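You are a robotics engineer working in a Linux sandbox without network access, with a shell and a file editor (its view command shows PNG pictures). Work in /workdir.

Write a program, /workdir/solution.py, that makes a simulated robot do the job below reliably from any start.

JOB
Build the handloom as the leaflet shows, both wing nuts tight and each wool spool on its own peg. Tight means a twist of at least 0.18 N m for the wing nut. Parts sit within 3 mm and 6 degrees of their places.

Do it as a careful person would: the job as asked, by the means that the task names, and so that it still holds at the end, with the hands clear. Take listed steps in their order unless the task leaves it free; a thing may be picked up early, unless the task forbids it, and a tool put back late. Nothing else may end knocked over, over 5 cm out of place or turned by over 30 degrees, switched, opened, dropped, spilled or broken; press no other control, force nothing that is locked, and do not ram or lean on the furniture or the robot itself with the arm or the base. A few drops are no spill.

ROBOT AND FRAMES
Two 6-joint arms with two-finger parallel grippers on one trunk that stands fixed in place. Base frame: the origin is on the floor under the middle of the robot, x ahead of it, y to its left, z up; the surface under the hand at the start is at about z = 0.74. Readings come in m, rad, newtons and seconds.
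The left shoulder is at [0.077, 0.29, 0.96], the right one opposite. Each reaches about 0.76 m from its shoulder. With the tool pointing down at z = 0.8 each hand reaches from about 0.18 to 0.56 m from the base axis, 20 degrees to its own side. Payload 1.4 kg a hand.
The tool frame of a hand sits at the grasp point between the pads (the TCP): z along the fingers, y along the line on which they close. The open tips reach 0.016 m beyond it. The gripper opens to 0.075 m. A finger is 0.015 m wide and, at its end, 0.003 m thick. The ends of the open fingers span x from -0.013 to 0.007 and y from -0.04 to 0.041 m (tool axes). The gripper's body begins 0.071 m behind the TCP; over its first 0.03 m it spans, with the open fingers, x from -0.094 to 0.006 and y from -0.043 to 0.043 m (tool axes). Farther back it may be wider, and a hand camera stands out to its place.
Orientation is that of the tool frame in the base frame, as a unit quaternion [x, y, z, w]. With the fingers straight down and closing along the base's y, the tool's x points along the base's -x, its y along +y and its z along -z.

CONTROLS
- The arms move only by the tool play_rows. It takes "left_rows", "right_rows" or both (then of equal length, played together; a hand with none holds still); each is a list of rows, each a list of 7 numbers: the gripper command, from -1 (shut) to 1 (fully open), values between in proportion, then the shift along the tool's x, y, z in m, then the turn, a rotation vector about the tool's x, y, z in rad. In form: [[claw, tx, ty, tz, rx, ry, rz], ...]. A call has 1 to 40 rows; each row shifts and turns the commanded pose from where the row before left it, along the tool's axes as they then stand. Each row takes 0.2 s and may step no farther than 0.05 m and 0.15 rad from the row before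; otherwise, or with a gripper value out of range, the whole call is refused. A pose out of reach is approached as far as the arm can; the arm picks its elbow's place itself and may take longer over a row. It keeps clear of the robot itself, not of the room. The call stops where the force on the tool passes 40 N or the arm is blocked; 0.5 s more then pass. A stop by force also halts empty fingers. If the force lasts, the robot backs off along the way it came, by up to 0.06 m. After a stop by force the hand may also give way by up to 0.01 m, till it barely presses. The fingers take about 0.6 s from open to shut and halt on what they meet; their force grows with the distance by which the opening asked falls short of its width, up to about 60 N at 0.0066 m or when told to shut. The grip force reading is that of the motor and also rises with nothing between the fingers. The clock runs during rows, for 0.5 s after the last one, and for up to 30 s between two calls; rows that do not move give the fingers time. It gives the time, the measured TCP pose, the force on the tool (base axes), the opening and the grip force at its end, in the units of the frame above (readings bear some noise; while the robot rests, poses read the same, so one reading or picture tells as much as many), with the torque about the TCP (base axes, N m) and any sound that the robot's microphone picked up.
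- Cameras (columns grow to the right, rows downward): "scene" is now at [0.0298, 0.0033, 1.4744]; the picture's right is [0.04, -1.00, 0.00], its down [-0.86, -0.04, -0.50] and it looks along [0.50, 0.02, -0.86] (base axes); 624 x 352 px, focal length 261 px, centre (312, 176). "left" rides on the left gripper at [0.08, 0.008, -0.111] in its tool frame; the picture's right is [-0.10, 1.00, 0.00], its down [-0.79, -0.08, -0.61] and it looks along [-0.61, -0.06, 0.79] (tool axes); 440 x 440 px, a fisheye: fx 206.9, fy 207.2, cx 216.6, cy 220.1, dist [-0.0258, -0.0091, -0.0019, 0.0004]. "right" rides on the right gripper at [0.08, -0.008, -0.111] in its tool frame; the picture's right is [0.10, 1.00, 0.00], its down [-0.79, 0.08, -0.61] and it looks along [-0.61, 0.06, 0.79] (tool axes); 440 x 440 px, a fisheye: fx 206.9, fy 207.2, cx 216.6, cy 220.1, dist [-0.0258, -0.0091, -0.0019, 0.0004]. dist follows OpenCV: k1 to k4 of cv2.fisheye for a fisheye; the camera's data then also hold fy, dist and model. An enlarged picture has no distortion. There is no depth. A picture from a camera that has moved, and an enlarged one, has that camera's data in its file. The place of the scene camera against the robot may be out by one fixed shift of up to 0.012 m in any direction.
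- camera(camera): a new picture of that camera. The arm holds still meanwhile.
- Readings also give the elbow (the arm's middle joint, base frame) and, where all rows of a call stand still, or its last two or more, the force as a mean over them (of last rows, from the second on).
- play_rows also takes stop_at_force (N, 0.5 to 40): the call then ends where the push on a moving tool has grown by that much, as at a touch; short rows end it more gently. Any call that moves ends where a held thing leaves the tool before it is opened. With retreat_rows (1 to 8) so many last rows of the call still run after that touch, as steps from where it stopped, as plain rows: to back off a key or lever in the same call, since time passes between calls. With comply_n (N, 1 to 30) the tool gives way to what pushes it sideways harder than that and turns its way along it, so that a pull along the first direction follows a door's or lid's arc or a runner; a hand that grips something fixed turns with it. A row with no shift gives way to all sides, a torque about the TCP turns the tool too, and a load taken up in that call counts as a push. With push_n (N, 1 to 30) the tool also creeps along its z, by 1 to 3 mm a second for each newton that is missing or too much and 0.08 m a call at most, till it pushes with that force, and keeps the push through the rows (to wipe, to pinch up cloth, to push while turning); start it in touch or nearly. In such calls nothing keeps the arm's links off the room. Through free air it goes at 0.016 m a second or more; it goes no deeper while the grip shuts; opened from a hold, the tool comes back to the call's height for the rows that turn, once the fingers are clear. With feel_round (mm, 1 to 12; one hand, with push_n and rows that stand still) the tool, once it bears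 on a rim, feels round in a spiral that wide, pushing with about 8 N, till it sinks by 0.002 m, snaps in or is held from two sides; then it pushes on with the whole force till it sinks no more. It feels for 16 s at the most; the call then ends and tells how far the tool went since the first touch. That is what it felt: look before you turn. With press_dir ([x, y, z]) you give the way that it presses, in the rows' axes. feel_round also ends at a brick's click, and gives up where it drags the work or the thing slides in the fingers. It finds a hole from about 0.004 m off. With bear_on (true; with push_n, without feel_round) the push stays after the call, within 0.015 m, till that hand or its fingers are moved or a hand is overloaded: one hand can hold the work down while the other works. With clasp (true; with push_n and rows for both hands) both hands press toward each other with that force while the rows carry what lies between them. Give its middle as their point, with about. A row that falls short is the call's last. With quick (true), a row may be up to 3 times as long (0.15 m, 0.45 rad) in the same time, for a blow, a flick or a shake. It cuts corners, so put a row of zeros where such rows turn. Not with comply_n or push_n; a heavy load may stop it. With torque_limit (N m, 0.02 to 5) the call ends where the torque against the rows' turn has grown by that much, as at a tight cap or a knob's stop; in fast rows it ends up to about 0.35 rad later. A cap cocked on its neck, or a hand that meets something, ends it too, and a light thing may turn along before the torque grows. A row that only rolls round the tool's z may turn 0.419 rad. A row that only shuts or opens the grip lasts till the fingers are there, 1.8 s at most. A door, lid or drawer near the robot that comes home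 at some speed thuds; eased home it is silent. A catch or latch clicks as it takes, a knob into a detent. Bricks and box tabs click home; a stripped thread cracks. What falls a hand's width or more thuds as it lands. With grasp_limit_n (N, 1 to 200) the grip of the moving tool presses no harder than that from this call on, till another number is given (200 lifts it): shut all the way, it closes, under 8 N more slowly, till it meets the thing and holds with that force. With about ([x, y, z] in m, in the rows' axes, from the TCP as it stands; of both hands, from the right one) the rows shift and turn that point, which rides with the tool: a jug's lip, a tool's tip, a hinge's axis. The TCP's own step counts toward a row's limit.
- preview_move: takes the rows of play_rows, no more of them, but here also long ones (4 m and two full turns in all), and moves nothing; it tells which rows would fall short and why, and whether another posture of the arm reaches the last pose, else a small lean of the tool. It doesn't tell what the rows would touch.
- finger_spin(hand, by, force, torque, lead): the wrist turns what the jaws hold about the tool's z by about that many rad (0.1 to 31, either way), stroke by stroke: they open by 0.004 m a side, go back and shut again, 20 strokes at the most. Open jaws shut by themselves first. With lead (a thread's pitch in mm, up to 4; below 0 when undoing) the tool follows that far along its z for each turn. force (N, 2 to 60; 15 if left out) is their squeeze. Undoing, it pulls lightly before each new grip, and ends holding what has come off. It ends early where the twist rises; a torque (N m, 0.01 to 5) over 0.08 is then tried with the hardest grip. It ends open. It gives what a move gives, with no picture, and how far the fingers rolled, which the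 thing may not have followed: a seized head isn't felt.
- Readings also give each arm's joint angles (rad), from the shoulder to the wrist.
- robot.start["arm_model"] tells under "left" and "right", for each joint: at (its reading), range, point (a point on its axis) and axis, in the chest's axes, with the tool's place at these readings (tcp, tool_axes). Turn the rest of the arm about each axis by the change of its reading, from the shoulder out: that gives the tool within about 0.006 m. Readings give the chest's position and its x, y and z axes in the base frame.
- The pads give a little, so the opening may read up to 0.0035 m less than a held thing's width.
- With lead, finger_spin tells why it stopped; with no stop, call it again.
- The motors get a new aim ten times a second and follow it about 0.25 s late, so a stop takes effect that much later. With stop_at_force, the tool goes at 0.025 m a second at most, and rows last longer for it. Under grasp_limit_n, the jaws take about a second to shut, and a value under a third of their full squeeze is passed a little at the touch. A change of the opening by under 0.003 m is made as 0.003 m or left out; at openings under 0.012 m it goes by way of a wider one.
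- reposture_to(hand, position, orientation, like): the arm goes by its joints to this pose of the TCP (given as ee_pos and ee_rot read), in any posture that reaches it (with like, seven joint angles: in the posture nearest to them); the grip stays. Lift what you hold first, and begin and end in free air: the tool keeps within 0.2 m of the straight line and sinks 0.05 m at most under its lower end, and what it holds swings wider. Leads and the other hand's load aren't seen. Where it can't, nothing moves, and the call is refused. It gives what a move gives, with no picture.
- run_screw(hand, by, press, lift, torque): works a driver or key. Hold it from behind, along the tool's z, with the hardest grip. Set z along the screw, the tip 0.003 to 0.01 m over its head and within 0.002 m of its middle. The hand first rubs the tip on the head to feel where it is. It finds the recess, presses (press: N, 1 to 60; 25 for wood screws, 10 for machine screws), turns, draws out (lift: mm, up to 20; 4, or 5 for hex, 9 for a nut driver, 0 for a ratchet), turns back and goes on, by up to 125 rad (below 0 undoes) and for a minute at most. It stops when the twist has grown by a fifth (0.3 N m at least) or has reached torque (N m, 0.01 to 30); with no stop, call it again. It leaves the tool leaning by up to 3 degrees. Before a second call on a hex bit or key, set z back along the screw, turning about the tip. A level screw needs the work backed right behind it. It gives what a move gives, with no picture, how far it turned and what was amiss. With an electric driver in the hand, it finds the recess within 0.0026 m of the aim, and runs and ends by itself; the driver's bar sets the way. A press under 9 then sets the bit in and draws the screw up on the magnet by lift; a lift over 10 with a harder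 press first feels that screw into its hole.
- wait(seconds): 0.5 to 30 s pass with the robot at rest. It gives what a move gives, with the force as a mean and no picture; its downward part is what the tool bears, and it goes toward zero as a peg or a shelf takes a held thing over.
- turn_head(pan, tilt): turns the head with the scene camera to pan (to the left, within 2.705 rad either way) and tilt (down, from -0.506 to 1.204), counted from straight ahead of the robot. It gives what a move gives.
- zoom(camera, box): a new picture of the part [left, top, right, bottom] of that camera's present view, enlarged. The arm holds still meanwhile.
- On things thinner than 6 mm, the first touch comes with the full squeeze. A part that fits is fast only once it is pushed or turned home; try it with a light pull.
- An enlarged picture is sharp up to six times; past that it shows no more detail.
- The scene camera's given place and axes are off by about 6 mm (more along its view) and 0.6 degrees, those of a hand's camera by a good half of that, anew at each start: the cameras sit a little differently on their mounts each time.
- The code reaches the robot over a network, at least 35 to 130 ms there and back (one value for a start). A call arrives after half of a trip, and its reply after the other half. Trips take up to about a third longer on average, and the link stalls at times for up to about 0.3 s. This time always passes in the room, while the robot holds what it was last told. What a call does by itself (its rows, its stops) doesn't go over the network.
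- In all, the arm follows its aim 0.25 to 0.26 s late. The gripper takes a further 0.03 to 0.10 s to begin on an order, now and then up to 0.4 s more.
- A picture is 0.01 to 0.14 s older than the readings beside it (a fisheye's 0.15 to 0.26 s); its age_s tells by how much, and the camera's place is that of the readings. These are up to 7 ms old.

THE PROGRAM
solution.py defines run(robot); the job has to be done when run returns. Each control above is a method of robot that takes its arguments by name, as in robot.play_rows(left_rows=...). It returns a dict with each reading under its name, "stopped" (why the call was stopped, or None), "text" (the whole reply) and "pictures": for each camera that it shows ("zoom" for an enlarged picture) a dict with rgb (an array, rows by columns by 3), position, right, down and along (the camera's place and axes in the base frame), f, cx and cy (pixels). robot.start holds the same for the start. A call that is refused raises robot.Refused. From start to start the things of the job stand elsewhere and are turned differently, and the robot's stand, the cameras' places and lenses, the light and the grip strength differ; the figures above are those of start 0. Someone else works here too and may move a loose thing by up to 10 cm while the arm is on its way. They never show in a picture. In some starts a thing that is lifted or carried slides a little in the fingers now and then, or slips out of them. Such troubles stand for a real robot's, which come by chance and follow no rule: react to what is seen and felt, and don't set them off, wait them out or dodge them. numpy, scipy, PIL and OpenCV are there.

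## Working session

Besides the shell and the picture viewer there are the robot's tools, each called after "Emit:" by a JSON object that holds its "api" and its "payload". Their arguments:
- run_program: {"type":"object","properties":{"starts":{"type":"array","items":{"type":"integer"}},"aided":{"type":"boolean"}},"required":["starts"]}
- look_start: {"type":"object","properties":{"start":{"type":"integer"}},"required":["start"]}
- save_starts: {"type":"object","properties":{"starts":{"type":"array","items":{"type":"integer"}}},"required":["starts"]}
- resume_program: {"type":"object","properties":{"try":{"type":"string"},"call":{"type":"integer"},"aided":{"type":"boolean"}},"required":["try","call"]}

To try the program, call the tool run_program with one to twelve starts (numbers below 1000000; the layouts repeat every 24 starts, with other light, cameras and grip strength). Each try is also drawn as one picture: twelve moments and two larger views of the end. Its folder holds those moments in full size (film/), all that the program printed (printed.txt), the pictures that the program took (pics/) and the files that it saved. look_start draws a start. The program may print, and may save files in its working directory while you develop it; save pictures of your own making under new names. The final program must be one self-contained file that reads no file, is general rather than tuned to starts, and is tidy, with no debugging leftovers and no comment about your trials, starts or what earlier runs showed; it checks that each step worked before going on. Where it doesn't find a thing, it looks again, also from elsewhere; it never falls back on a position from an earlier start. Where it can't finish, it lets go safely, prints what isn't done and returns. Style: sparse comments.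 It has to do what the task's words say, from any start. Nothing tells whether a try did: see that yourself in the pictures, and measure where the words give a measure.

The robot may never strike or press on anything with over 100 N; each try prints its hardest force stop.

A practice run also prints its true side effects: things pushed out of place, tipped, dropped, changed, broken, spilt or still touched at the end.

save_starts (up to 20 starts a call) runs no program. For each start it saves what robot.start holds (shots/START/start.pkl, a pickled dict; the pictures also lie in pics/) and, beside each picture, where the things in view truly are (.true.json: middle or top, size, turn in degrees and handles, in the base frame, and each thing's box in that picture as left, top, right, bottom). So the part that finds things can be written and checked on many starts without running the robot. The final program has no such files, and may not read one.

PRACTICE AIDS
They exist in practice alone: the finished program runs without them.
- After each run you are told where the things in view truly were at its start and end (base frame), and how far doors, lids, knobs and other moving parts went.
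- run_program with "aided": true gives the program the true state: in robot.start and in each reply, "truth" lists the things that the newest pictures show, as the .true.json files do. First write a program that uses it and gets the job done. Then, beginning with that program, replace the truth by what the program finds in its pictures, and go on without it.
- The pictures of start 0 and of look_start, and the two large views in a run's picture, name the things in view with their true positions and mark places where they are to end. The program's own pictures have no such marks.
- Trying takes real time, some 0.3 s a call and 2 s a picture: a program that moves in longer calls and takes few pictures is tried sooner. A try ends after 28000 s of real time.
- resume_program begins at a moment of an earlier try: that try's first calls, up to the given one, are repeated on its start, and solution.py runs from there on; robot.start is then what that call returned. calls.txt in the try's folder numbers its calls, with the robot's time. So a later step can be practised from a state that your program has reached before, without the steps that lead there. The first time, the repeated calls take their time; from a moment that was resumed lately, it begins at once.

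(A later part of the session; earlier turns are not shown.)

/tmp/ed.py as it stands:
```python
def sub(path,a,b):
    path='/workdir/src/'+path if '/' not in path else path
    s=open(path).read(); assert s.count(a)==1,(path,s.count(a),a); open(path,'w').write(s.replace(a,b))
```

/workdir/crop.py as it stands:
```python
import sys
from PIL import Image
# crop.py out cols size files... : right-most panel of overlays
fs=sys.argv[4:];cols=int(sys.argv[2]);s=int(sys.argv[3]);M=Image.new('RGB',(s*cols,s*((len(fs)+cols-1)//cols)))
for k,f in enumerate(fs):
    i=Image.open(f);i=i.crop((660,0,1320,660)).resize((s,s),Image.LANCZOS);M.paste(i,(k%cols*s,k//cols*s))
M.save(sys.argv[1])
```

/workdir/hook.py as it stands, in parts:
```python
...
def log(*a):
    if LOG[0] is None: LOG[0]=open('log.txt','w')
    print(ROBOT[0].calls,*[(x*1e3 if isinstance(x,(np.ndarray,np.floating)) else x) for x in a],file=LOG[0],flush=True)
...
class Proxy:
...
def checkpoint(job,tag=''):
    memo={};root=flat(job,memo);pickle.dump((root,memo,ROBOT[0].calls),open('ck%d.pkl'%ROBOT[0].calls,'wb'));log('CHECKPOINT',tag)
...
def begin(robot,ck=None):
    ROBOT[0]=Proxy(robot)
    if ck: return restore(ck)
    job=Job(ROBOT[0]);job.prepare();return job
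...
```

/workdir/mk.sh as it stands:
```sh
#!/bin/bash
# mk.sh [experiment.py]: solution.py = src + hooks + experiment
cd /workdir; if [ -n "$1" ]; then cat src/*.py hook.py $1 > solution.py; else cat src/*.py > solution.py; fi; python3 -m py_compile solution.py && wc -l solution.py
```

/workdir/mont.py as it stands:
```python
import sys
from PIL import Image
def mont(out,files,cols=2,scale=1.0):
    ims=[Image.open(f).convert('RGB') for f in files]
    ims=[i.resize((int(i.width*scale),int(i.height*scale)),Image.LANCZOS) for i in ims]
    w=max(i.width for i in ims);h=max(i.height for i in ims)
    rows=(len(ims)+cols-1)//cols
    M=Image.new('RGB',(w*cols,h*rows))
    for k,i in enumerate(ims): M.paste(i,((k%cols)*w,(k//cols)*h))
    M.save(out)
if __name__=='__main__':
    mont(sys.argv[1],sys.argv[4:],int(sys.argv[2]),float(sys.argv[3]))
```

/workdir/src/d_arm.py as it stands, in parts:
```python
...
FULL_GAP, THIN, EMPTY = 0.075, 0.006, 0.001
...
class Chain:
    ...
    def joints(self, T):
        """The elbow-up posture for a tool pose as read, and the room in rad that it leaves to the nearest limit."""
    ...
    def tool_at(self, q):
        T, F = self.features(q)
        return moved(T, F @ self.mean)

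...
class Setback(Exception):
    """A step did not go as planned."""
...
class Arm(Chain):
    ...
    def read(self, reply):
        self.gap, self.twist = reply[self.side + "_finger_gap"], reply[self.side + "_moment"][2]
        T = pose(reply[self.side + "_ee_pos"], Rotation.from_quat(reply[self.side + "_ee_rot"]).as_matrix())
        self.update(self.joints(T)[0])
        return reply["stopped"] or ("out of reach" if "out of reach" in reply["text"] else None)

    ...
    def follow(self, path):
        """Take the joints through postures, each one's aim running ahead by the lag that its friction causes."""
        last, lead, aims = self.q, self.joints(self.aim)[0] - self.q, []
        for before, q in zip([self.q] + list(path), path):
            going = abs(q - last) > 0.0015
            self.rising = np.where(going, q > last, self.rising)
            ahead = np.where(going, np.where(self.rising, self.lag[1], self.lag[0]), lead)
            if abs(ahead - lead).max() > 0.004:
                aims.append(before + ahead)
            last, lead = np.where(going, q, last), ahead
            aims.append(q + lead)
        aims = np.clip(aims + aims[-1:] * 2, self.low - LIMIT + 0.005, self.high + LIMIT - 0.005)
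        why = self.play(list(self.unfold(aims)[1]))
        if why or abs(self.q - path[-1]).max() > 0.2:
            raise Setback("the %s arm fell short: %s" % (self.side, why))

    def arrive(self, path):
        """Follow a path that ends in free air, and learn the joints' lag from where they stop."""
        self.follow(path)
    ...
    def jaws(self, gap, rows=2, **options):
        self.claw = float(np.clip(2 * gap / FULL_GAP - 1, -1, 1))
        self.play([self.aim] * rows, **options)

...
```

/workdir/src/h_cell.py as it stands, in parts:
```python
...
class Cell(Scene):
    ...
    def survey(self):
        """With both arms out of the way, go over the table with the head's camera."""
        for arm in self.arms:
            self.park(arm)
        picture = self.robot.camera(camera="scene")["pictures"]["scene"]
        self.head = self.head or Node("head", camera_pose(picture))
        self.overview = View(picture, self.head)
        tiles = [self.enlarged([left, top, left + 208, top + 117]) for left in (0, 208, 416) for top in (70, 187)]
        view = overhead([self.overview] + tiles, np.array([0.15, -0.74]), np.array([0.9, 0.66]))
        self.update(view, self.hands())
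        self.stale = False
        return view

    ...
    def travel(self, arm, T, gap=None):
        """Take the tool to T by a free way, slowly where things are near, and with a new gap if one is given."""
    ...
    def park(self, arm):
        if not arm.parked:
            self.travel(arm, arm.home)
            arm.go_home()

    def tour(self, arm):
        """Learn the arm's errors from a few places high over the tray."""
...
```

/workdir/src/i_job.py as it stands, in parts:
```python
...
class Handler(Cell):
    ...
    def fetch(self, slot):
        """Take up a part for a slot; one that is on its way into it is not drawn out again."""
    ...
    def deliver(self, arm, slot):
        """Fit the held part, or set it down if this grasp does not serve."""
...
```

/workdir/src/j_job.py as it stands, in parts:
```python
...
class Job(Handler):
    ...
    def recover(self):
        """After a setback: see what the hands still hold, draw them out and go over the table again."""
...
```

View /workdir/v/a.png

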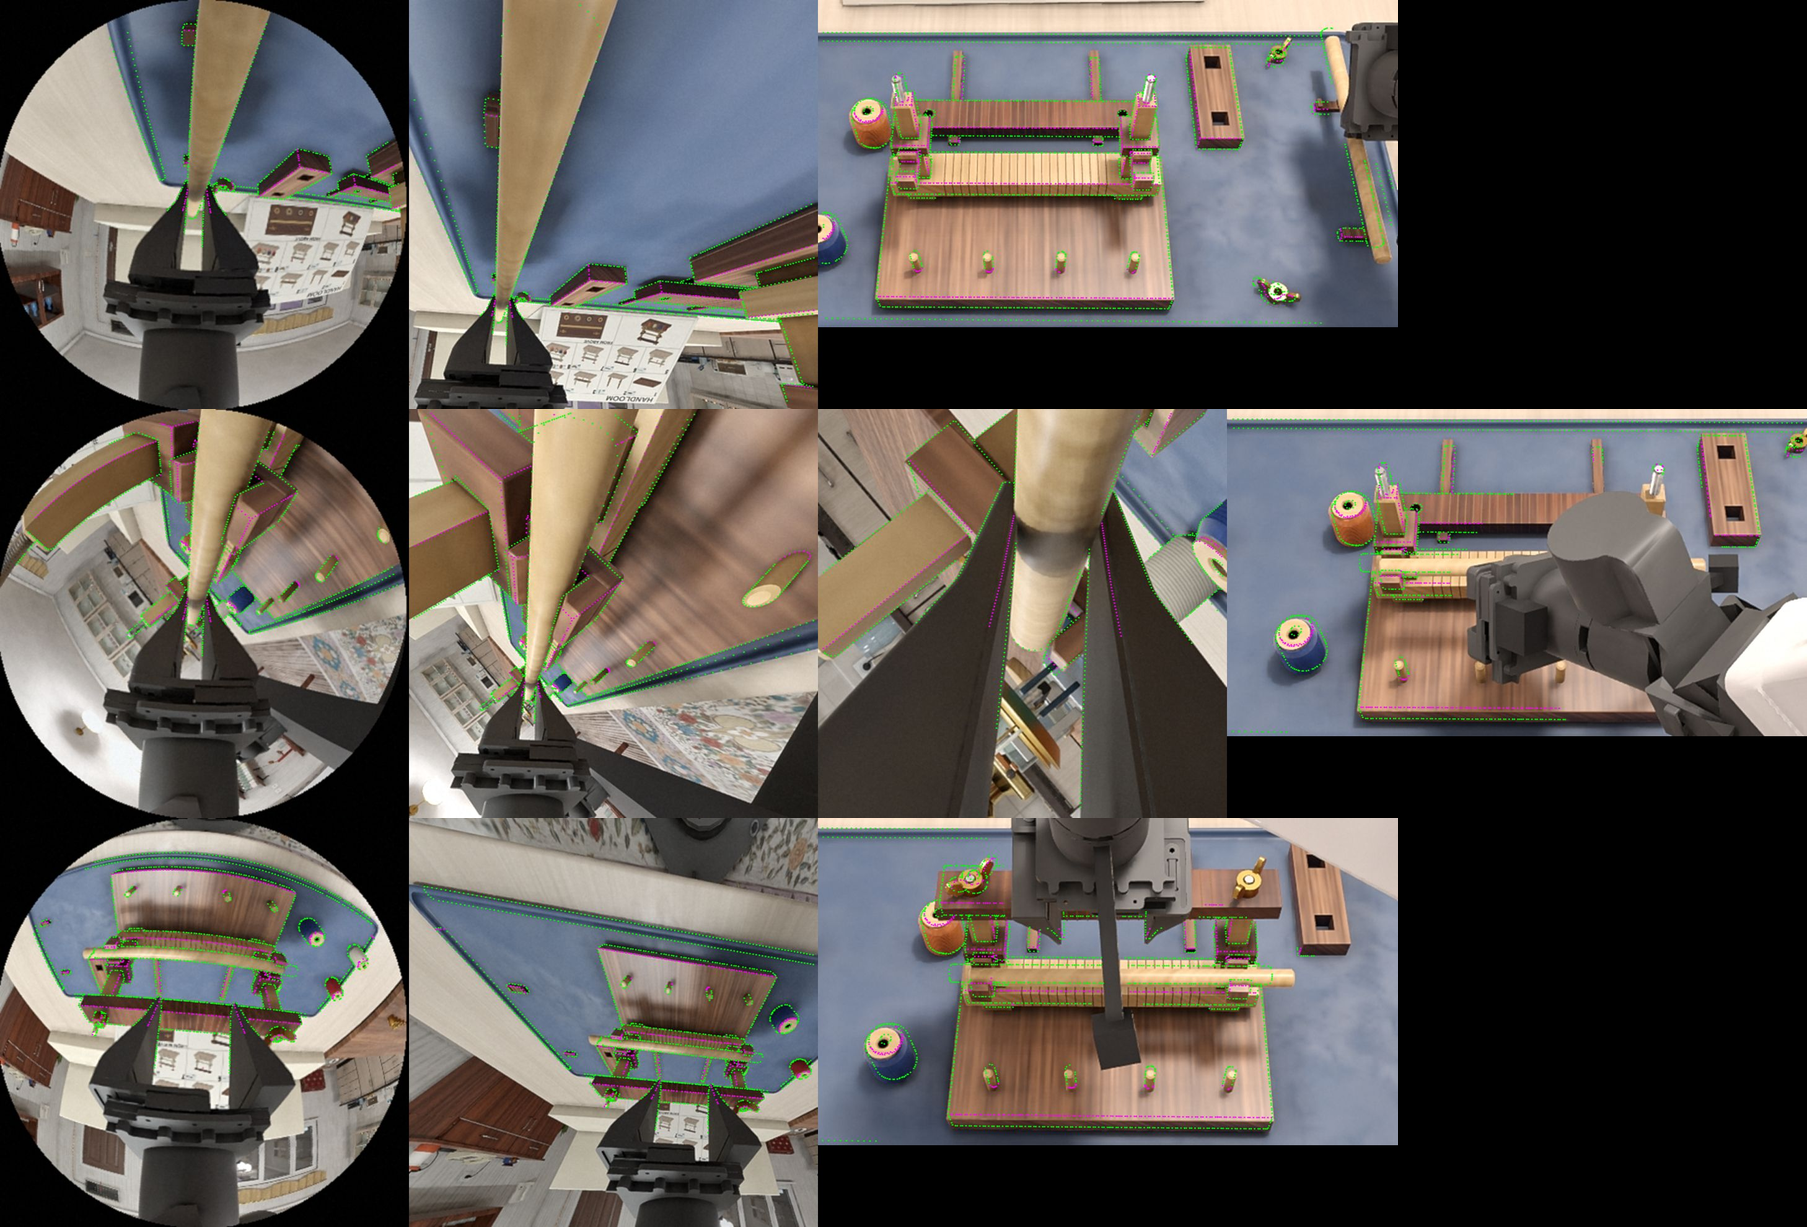

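```bash
cd /workdir && cat /tmp/b.py | head -20; ./py /tmp/b.py 035 11 10 2>&1 | tail -30 | cut -c1-200; grep -E "stroke" runs/035_start11/log.txt | awk '{ if ($10+0 < 1.5) print }' | cut -c1-200 | tail -24
```

```text
import re,sys,numpy as np
run=sys.argv[1]
for s in sys.argv[2:]:
    step='';acc=np.zeros(2);out=[];first=None;fmax=0
    def flush():
        if np.linalg.norm(acc)>2.5: out.append('%s@%s:%s'%(step,first,acc.round().astype(int).tolist()))
    big=[]
    for l in open(f'/workdir/runs/{run}_start{s}/log.txt'):
        w=l.split()
        if len(w)>2 and w[1]=='step':
            flush();step=' '.join(w[2:]);acc=np.zeros(2);first=w[0]
        m=re.search(r' base \[\s*(\S+)\s+(\S+?)\s*\]',l)
        if m and w[1]=='look': acc+=np.array([float(m[1]),float(m[2])])
        m=re.search(r'move (\w) \d+ miss \[([^]]*)\] F \[([^]]*)\]',l)
        if m:
            F=np.array([float(x) for x in m[3].split(',')])
            if np.linalg.norm(F)>13: big.append('%s:%.0f'%(w[0],np.linalg.norm(F)))
    flush();print(s,'; '.join(out),'| F',' '.join(big))
11 left wing nut@571:[-8, 5]; blue spool@1273:[3, 1]; cream spool@1367:[-3, 0] | F 65:13 93:13 548:15 566:14 1350:15 1462:13
10  | F 
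734 stroke right n 18 turn -90 to go 1.3 gap 15.6 15.6 idle 0.07 [0.04, 0.04, 0.05, 0.04, 0.05, 0.04, 0.02, 0.02, -0.04]
749 stroke right n 18 turn -90 to go 1.0 gap 39.4 39.4 idle 0.07 [0.02, 0.12, 0.08, 0.04, 0.05, 0.05, 0.04, 0.02, 0.04]
764 stroke right n 18 turn -89 to go 0.7 gap 15.6 15.6 idle 0.07 [0.02, 0.05, 0.04, 0.04, 0.06, 0.02, 0.04, -0.04, 0.02]
779 stroke right n 18 turn -89 to go 0.4 gap 39.4 39.4 idle 0.07 [0.01, 0.02, 0.02, 0.02, 0.02, 0.04, -0.02, 0.02, 0.01]
794 stroke right n 18 turn -89 to go 0.2 gap 15.6 15.6 idle 0.07 [0.08, 0.04, 0.08, 0.02, 0.02, 0.06, 0.02, -0.02, 0.01]
810 stroke right n 19 turn -94 to go 0.2 gap 39.4 39.4 idle 0.07 [-0.02, 0.05, 0.02, 0.01, 0.02, 0.04, 0.05, -0.02, 0.02, -0.06]
825 stroke right n 18 turn -89 to go -0.1 gap 15.6 15.6 idle 0.07 [0.02, 0.02, 0.06, 0.04, -0.02, 0.04, -0.01, 0.06, 0.1]
835 stroke right n 18 turn -27 to go -0.2 gap 39.4 39.4 idle 0.07 [0.08, 0.3, 0.3, 0.34]
1027 stroke right n 18 turn -89 to go 1.3 gap 39.4 39.4 idle 0.05 [0.07, 0.03, 0.05, 0.05, 0.02, 0.02, 0.03, 0.04, 0.01]
1043 stroke right n 19 turn -94 to go 1.4 gap 15.6 15.6 idle 0.05 [0.05, 0.04, 0.03, 0.01, 0.08, 0.04, 0.0, -0.03, 0.0, -0.03]
1058 stroke right n 18 turn -89 to go 1.0 gap 39.4 39.4 idle 0.05 [0.06, 0.02, 0.06, -0.02, 0.01, 0.05, 0.02, 0.04, 0.04]
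1074 stroke right n 19 turn -94 to go 0.7 gap 15.6 15.6 idle 0.05 [0.04, 0.06, 0.02, 0.04, 0.07, 0.08, 0.07, 0.03, 0.01, 0.0]
1089 stroke right n 18 turn -89 to go 0.5 gap 39.4 39.4 idle 0.05 [0.04, 0.03, 0.06, 0.03, 0.01, 0.04, 0.02, 0.01, 0.04]
1104 stroke right n 18 turn -89 to go 0.2 gap 15.6 15.6 idle 0.05 [0.03, 0.03, 0.02, 0.04, 0.01, 0.03, 0.0, 0.0, -0.03]
1120 stroke right n 19 turn -94 to go -0.1 gap 39.4 39.4 idle 0.05 [0.03, 0.08, 0.05, 0.04, 0.04, -0.01, 0.02, 0.01, -0.01, -0.03]
1135 stroke right n 18 turn -88 to go -0.2 gap 15.6 14.6 idle 0.05 [0.07, 0.08, 0.01, 0.04, 0.08, 0.13, 0.0, 0.08, 0.25]
1147 stroke right n 23 turn -3 to go -1.3 gap 39.4 39.4 idle 0.05 [0.4]
```

```bash
cd /workdir && ./L 035 11 1335 1375 220 | grep -vE "locate|loom" | head -40; ./L 035 9 325 350 220 | grep -vE "locate|loom" | head -24
```

```text
1336 look r agree 0.82 tool [-0.4 0 -0.2 0 0 0] base [0.2 -0.12] cream spool 364/0.86 d[0 0.2 0 0 0 -1.]est-true [-20.7 6.2 0.1] tilt 0.1/0
1336 steer [-0.4 0.51 -1.68]
1337 move r 9 miss [1. 1.3 1.6 0.5 -0.3 0.2] F [-5.99, -10.0, 1.51] gap 48.6
1339 look r agree 0.78 tool [0 -0.5 0.1 -0.1 0 0] base [0 0] cream spool 369/0.86 d[0.2 -0.1 0 0 0 1.1]est-true [-20.5 6.1 0.1] tilt 0.1/0 ['base 0.44']
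1339 steer [-0.84 -0.91 -1.73]
1340 move r 9 miss [0.6 -0.3 0.6 0.1 -0.3 -0.1] F [-2.69, -4.04, 0.92] gap 48.6
1342 look r agree 0.79 tool [-0.1 0.4 0 0.1 0 0] base [-0.04 -0.06] cream spool 369/0.87 d[-0.6 -0.6 0 0 0 0.6]est-true [-20 6.5 0] tilt 0.1/0 ['base 0.47']
1342 steer [-1.1 -0.67 -0.76]
1343 move r 9 miss [-0.9 -0.6 -0.6 0 0.2 -0.1] F [-6.0, -9.47, 1.18] gap 48.6
1345 look r agree 0.77 tool [0.1 -0.3 0.1 0 0 0] base [0 0.1] cream spool 365/0.84 d[0.1 -0.6 0 0 0 0]est-true [-19.9 5.9 0.1] tilt 0.1/0 ['base 0.45']
1345 steer [1.03 0.39 0.48]
1346 gap 0.036 37.0
1347 move r 11 miss [0.5 -2. -9. -1. 0.7 -0.1] F [-2.0, -3.23, -3.19] gap 36.0
1349 look r agree 0.74 tool [0.5 -0.4 -1.9 -0.1 0.1 -0.2] base [0.14 -0.1] held 302/0.73 d[-2.1 0.1 1.9 -0.1 1.1 0.1] est-true [-18.5 6.9 -1.1] tilt 2.0/1
1349 deliver 0.0 0
1350 STOPPED play_rows stopped in row 6 (right hand): the held thing left the tool; the commanded pose is now the measured one
1350 move r 32 miss [-9.8 280 17.3 -2.3 2.3 -13.7] F [-5.3, -14.0, -2.4] gap 4.8
1350 SETBACK cream spool the right arm fell short: stopped in row 6 (right hand): the held thing left the tool; the commanded pose is now the measured one
1352 move r 47 miss [0 1.7 -2.3 0.7 0.2 0] F [1.15, -7.09, 3.23] gap 0.0
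1360 deliver inf 0
1360 SETBACK cream spool no place to set the cream spool down
1367 find spool 0.54 [398.87 -87.73 771.7]
1374 find spool 0.55 [398.82 -87.81 771.7]
1375 move r 27 miss [-3.3 0.1 -1.1 0.2 0.4 0.3] F [-11.4, -0.54, -2.38] gap 0.0
326 move l 79 miss [1.6 -0.1 0.9 0.1 -0.2 0] F [-8.3, -1.43, -0.04] gap 28.8
328 look l agree 0.88 tool [1.9 -1.7 1.4 -0.1 -0.4 0.2] base [0.09 -0.1] bracket 384/0.95 d[0.9 -4.3 0 0 0 0.1]est-true [13.9 -0.2 0.4] tilt 0.0/0
329 move l 10 miss [0.4 -0.6 2.4 0.3 -0.2 0.2] F [0.7, 0.84, 2.03] gap 28.8
331 look l agree 0.87 tool [-0.2 -0.9 0 -0.1 0.1 -0.1] base [0.01 -0.01] bracket 354/0.94 d[-0.2 -1.1 0 0 0 -0.1]est-true [13.7 -1.3 0.4] tilt 0.1/0
331 steer [-0.37 0.32 -2.44]
332 move l 9 miss [0 1.1 0.1 -0.1 -0.1 -0.1] F [1.32, 1.08, 1.97] gap 28.8
334 look l agree 0.83 tool [-0.1 -1.7 -0.1 -0.1 0.1 -0.1] base [-0.06 0] bracket 325/0.93 d[-0.1 -1.1 0 0 0 -0.1]est-true [13.6 -2.4 0.4] tilt 0.1/0
334 steer [0.06 -0.51 0.01]
335 gap 0.0152 16.0
336 move l 11 miss [-1.9 -0.3 -3.3 0 0.7 0] F [1.06, 0.53, -2.95] gap 15.2
338 look l agree 0.84 tool [0.9 1.4 -0.8 0 -0.2 0.1] base [-0.07 -0.03] held 163/0.90 d[-1. 0.5 0.6 -0.1 -0.3 -0.7] est-true [13.1 -1.3 0] tilt 0.9/1
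338 deliver 0.0 0
339 STOPPED play_rows stopped in row 5 (left hand): the held thing left the tool; the commanded pose is now the measured one
339 move l 30 miss [117.4 212.6 -151.8 1.5 9.6 -84.8] F [-4.6, -0.2, 0.8] gap 0.0
339 SETBACK left bracket the left arm fell short: stopped in row 5 (left hand): the held thing left the tool; the commanded pose is now the measured one
340 move l 28 miss [-1.8 -0.7 -4.8 -0.9 0.1 0.1] F [0.07, 0.53, -1.16] gap 0.0
348 find bracket 0.83 [504.01 271.3 746.]
348 plan left bracket left 4.0 bracket [504.01 271.3 746.] [-46.5 0 14.84] [422.62 0 -906.31] skew 0 1
350 move l 30 miss [0.8 -0.3 0.3 0.3 -0.2 -0.2] F [-6.72, -1.23, -0.21] gap 27.9
```

```bash
cd /workdir && grep -H "STOPPED" runs/*/log.txt | sed -E 's/runs\///; s/\/log.txt//; s/; the commanded.*//' | cut -c1-140 | tail -30; ls runs | awk -F_ '{a[$1]=a[$1]" "$2} END{for(k in a) print k, a[k]}' | sort | tail -9 | sed 's/start//g'; python3 mont.py v/a.png 1 0.62 runs/035_start11/o/1349.jpg; python3 crop.py 2>&1 | tail -1; ls runs/035_start11/o | tail -32 | tr '\n' ' '
```

```text
025_start0:460 STOPPED finger_spin the arm has no room for the strokes
025_start0:462 STOPPED finger_spin the arm has no room for the strokes
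025_start0:464 STOPPED finger_spin the arm has no room for the strokes
032_start14:1146 STOPPED play_rows stopped in row 4 (left hand): the held thing left the tool
032_start14:1187 STOPPED play_rows stopped in row 4 (left hand): the held thing left the tool
032_start20:1171 STOPPED play_rows stopped in row 4 (left hand): the held thing left the tool
032_start9:849 STOPPED play_rows stopped in row 1 (right hand): the held thing left the tool
032_start9:1966 STOPPED play_rows stopped in row 13 (left hand): the held thing left the tool
035_start11:1350 STOPPED play_rows stopped in row 6 (right hand): the held thing left the tool
035_start9:339 STOPPED play_rows stopped in row 5 (left hand): the held thing left the tool
027  0
028  0
029  0 1 13 2 6 9
030  0
031  0 1 13 2 6 9
032  0 1 13 14 18 2 20 23 3 5 6 9
033  3
034  1
035  1 10 11 14 15 17 19 22 23 3 6 9
IndexError: list index out of range
1528_s.pkl 1530.jpg 1532.jpg 1536.jpg 1540.jpg 1544.jpg 1548.jpg 1552.jpg 1556.jpg 1560.jpg 1564.jpg 1569.jpg 1579_s.jpg 1579_s.pkl 1586_s.jpg 1586_s.pkl 1589.jpg 1599_s.jpg 1599_s.pkl 1606_s.jpg 1606_s.pkl 1608.jpg 1610.jpg 1614.jpg 1618.jpg 1622.jpg 1626.jpg 1630.jpg 1634.jpg 1638.jpg 1642.jpg 1647.jpg 
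```

View /workdir/runs/035_start11/o/1367_s.jpg

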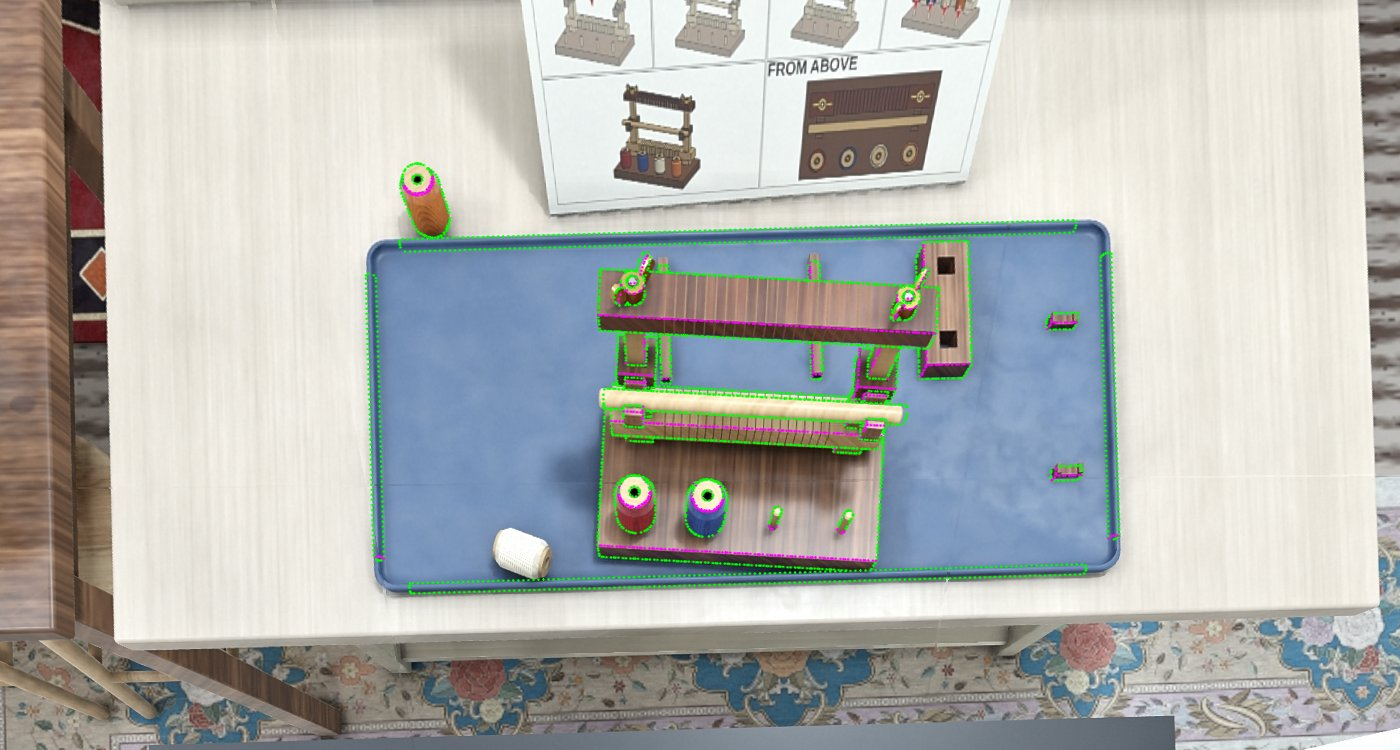

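```bash
cd /workdir && mkdir -p old/src_v5 && cp src/* old/src_v5/ && cat src/a_geom.py | sed -n 1,179p | grep -vE '^\s*$' | sed -n 1,150p
```

```text
import copy
import itertools
import cv2
import numpy as np
from scipy.optimize import linear_sum_assignment
from scipy.sparse.csgraph import dijkstra
from scipy.spatial import ConvexHull
from scipy.spatial.transform import Rotation
MM = 1e-3
DEG = np.pi / 180
EX, EY, EZ = np.eye(3)
# ---------------------------------------------------------------- poses
def skew(v):
    return np.cross(np.eye(3), np.asarray(v, float)[..., None, :])
def rot(v):
    a = np.linalg.norm(v, axis=-1)[..., None, None] + 1e-12
    K = skew(v) / a
    return np.eye(3) + np.sin(a) * K + (1 - np.cos(a)) * K @ K
def rotvec(R):
    return Rotation.from_matrix(R).as_rotvec()
def pose(p=(0, 0, 0), R=None, yaw=0.0):
    R = rot(np.multiply.outer(yaw, EZ)) if R is None else R
    T = np.zeros(np.broadcast_shapes(np.shape(p)[:-1], R.shape[:-2]) + (4, 4))
    T[..., :3, :3], T[..., :3, 3], T[..., 3, 3] = R, p, 1
    return T
def inv(T):
    R = T[..., :3, :3].swapaxes(-1, -2)
    return pose(-(R @ T[..., :3, 3:])[..., 0], R)
def apply(T, P):
    return np.asarray(P) @ T[:3, :3].T + T[:3, 3]
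def moved(T, d):
    """T shifted by d[:3] and turned about its own origin by d[3:], in world axes."""
    return pose(T[..., :3, 3] + d[..., :3], rot(d[..., 3:]) @ T[..., :3, :3])
def between(A, B):
    turn = rotvec(B[..., :3, :3] @ A[..., :3, :3].swapaxes(-1, -2))
    return np.concatenate([B[..., :3, 3] - A[..., :3, 3], turn], -1)
def turned(axis, angle, about=(0, 0, 0)):
    R = rot(np.multiply.outer(angle, axis))
    return pose(about - R @ about, R)
def yaws(n):
    return turned(EZ, np.arange(n) * 2 * np.pi / n)
def raised(T, dz):
    return pose(np.multiply.outer(dz, EZ)) @ T
def yaw_of(T):
    return np.arctan2(T[1, 0], T[0, 0])
def tilt_of(T):
    return np.arccos(np.clip(T[2, 2], -1, 1))
def wrap(a, period=2 * np.pi):
    return (a + period / 2) % period - period / 2
def norm(v):
    return float(np.linalg.norm(v))
# ---------------------------------------------------------------- shapes (sizes in mm)
def box(x0, x1, y0, y1, z0, z1):
    return np.array(list(itertools.product((x0, x1), (y0, y1), (z0, z1))), float)
def squares(*profile):
    return np.vstack([box(-side / 2, side / 2, -side / 2, side / 2, z, z)[::2] for side, z in profile])
def lathe(profile, x=0.0, y=0.0, n=24):
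    a = np.arange(n) * 2 * np.pi / n
    return np.vstack([np.c_[x + r * np.cos(a), y + r * np.sin(a), np.full(n, z)] for r, z in profile])
def pierced(x0, x1, y0, y1, z0, z1, hx, hys, side):
    """A slab with square holes in a row along y, as boxes."""
    h = side / 2
    cuts = [y0] + [y + s for y in hys for s in (-h, h)] + [y1]
    return ([box(x0, hx - h, y0, y1, z0, z1), box(hx + h, x1, y0, y1, z0, z1)]
            + [box(hx - h, hx + h, a, b, z0, z1) for a, b in zip(cuts[::2], cuts[1::2])])
class Shape:
    """A union of convex solids, with points along the edges that a camera can see."""
    def __init__(self, solids, rims=(), step=1.5, hidden=(), skin=None, grow=0.0):
        planes, edges, faces = [], [], []
        for k, pts in enumerate(list(solids) + list(hidden)):
            hull = ConvexHull(pts * MM)
            eq = hull.equations
            planes.append(eq[np.unique(eq.round(5) + 0.0, axis=0, return_index=True)[1]])
            faces += list(hull.points[hull.simplices])
            for i, near in enumerate(hull.neighbors if k < len(solids) else ()):
                for j in near:
                    if j > i and eq[i, :3] @ eq[j, :3] < 0.9999:
                        a, b = hull.points[np.intersect1d(hull.simplices[i], hull.simplices[j])]
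                        edges.append((a, b, eq[i, :3], eq[j, :3]))
        for x, y, z, r in rims:
            ring = lathe([(r, z)], x, y) * MM
            edges += [(a, b, EZ, EZ) for a, b in zip(ring, np.roll(ring, 1, 0))]
        self.planes, self.grow = np.vstack(planes), grow * MM
        self.first = np.cumsum([0] + [len(p) for p in planes[:-1]])
        self.solids = [pts * MM for pts in list(solids) + list(hidden)]
        self.corners = np.vstack(self.solids)
        self.middle = (self.corners.min(0) + self.corners.max(0)) / 2
        self.half = self.corners.max(0) - self.middle
        self.radius = np.linalg.norm(self.corners - self.middle, axis=1).max()
        if skin:
            self.skin = self.cover(faces, skin * MM)
        rows = []
        for a, b, n1, n2 in edges:
            n = max(1, round(norm(b - a) / (step * MM)))
            rows += [np.r_[a + (b - a) * (i + 0.5) / n, (b - a) / n, n1, n2] for i in range(n)]
        P, T, N1, N2 = np.split(np.array(rows).reshape(-1, 12), 4, axis=1)
        cos = (N1 * N2).sum(1)
        rim = cos > 0.9999
        side1, side2, beyond = (self.distance(P + d * 2e-4) < 0 for d in (N1 - N2, N2 - N1, N1 + N2))
        hollow = beyond & (side1 != side2) & (abs(cos) < 0.1)
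        N1, N2 = np.where((hollow & side1)[:, None], -N1, N1), np.where((hollow & side2)[:, None], -N2, N2)
        keep = rim | hollow | ~(side1 | side2 | beyond)
        self.P, self.T, self.N1, self.N2 = P[keep], T[keep], N1[keep], N2[keep]
        self.rim, self.hollow, self.sharp = rim[keep], hollow[keep], cos[keep] < 0.6
        self.rank = np.arange(len(self.P)) * 0.6180339887 % 1
    def cover(self, faces, step):
        """Points about a step apart all over the faces."""
        P = [self.corners]
        for face in faces:
            n = int(2 * np.ptp(face, axis=0).max() / step) + 1
            a, b = np.array(np.triu_indices(n + 1)) / n
            P.append(np.c_[a, b - a, 1 - b] @ face)
        P = np.vstack(P)
        P = P[np.unique(np.rint((P - self.middle) / step), axis=0, return_index=True)[1]]
        return P[self.distance(P) > -0.5 * MM]
    def distance(self, P):
        """A lower bound on the distance of points (in the shape's frame) from it."""
        d = P @ self.planes[:, :3].T + self.planes[:, 3]
        return np.maximum.reduceat(d, self.first, axis=1).min(1)
    def hides(self, eye, P, grow=0.0):
        d = P - eye
        t = np.clip(d @ (self.middle - eye) / (d * d).sum(1), 0, 1)
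        near = np.flatnonzero(np.linalg.norm(eye + t[:, None] * d - self.middle, axis=1) < self.radius + grow)
        out = np.zeros(len(P), bool)
        if len(near):
            rate = d[near] @ self.planes[:, :3].T
            t = (grow - self.planes[:, :3] @ eye - self.planes[:, 3]) / np.where(abs(rate) < 1e-12, 1e-12, rate)
            enter = np.maximum.reduceat(np.where(rate < 0, t, 0), self.first, axis=1)
            leave = np.minimum.reduceat(np.where(rate >= 0, t, 1), self.first, axis=1)
            out[near] = (enter < leave).any(1)
        return out
```

```bash
cd /workdir && cat > /tmp/e1.py <<'E'
exec(open('/tmp/ed.py').read())
sub('src/h_cell.py','''            self.travel(arm, arm.home)
''','''            self.travel(arm, arm.tool_at(arm.joints(arm.home)[0]))
''')
sub('src/d_arm.py','''            raise Setback("the %s arm fell short: %s" % (self.side, why))
''','''            raise Setback("the %s arm fell short: %s" % (self.side, why))
        if self.held and self.gap < EMPTY:
            raise Setback("the %s has slipped out" % self.held.name)
''')
sub('src/j_job.py','''        for arm in self.arms:
            if arm.held and arm.gap < EMPTY:
''','''        for arm in self.arms:
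            if arm.held:
                arm.jaws(0)
            if arm.held and arm.gap < EMPTY:
''')
E
cat /tmp/ed.py; python3 /tmp/e1.py; cat > x/drop.py <<'E'
DROP=[None]
_play=Proxy.__getattr__
def getter(s,k):
    f=_play(s,k)
    if k!='play_rows': return f
    def g(**kw):
        key=[x for x in kw if x.endswith('_rows')][0]
        if DROP[0] and len(kw[key])>DROP[0]+3:
            rows=[list(r) for r in kw[key][:DROP[0]+1]];rows[-1][0]=1.0;DROP[0]=None
            out=f(**{key:rows});out['stopped']='injected slip';log('INJECT',len(rows));return out
        return f(**kw)
    return g
Proxy.__getattr__=getter
@guarded
def run(robot):
    job=begin(robot);job.survey()
    for arm in job.arms[::-1]: job.tour(arm)
    rng=np.random.default_rng(int(abs(robot.start['left_ee_pos'][0])*1e5))
    big=[['heddle rod','left post'],['top beam','right post'],['lower beam','left post']][rng.integers(3)]
    names=[rng.choice(['red spool','blue spool','cream spool','orange spool']),'left wing nut','left bracket']+big
    for name in names:
        slot=[s for s in job.slots if s.name==name][0]
        try:
            checkpoint(job,name);job.fetch(slot)
            arm=[a for a in job.arms if a.held][0];DROP[0]=int(rng.integers(4,13))
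            job.deliver(arm,slot)
        except Setback as why: log('SETBACK',name,why)
        DROP[0]=None
        try:
            job.recover();checkpoint(job,'after '+name)
        except Setback as why: log('SETBACK',name,why)
    print('done')
E
./mk.sh x/drop.py
```

```text
def sub(path,a,b):
    path='/workdir/src/'+path if '/' not in path else path
    s=open(path).read(); assert s.count(a)==1,(path,s.count(a),a); open(path,'w').write(s.replace(a,b))
2076 solution.py
```

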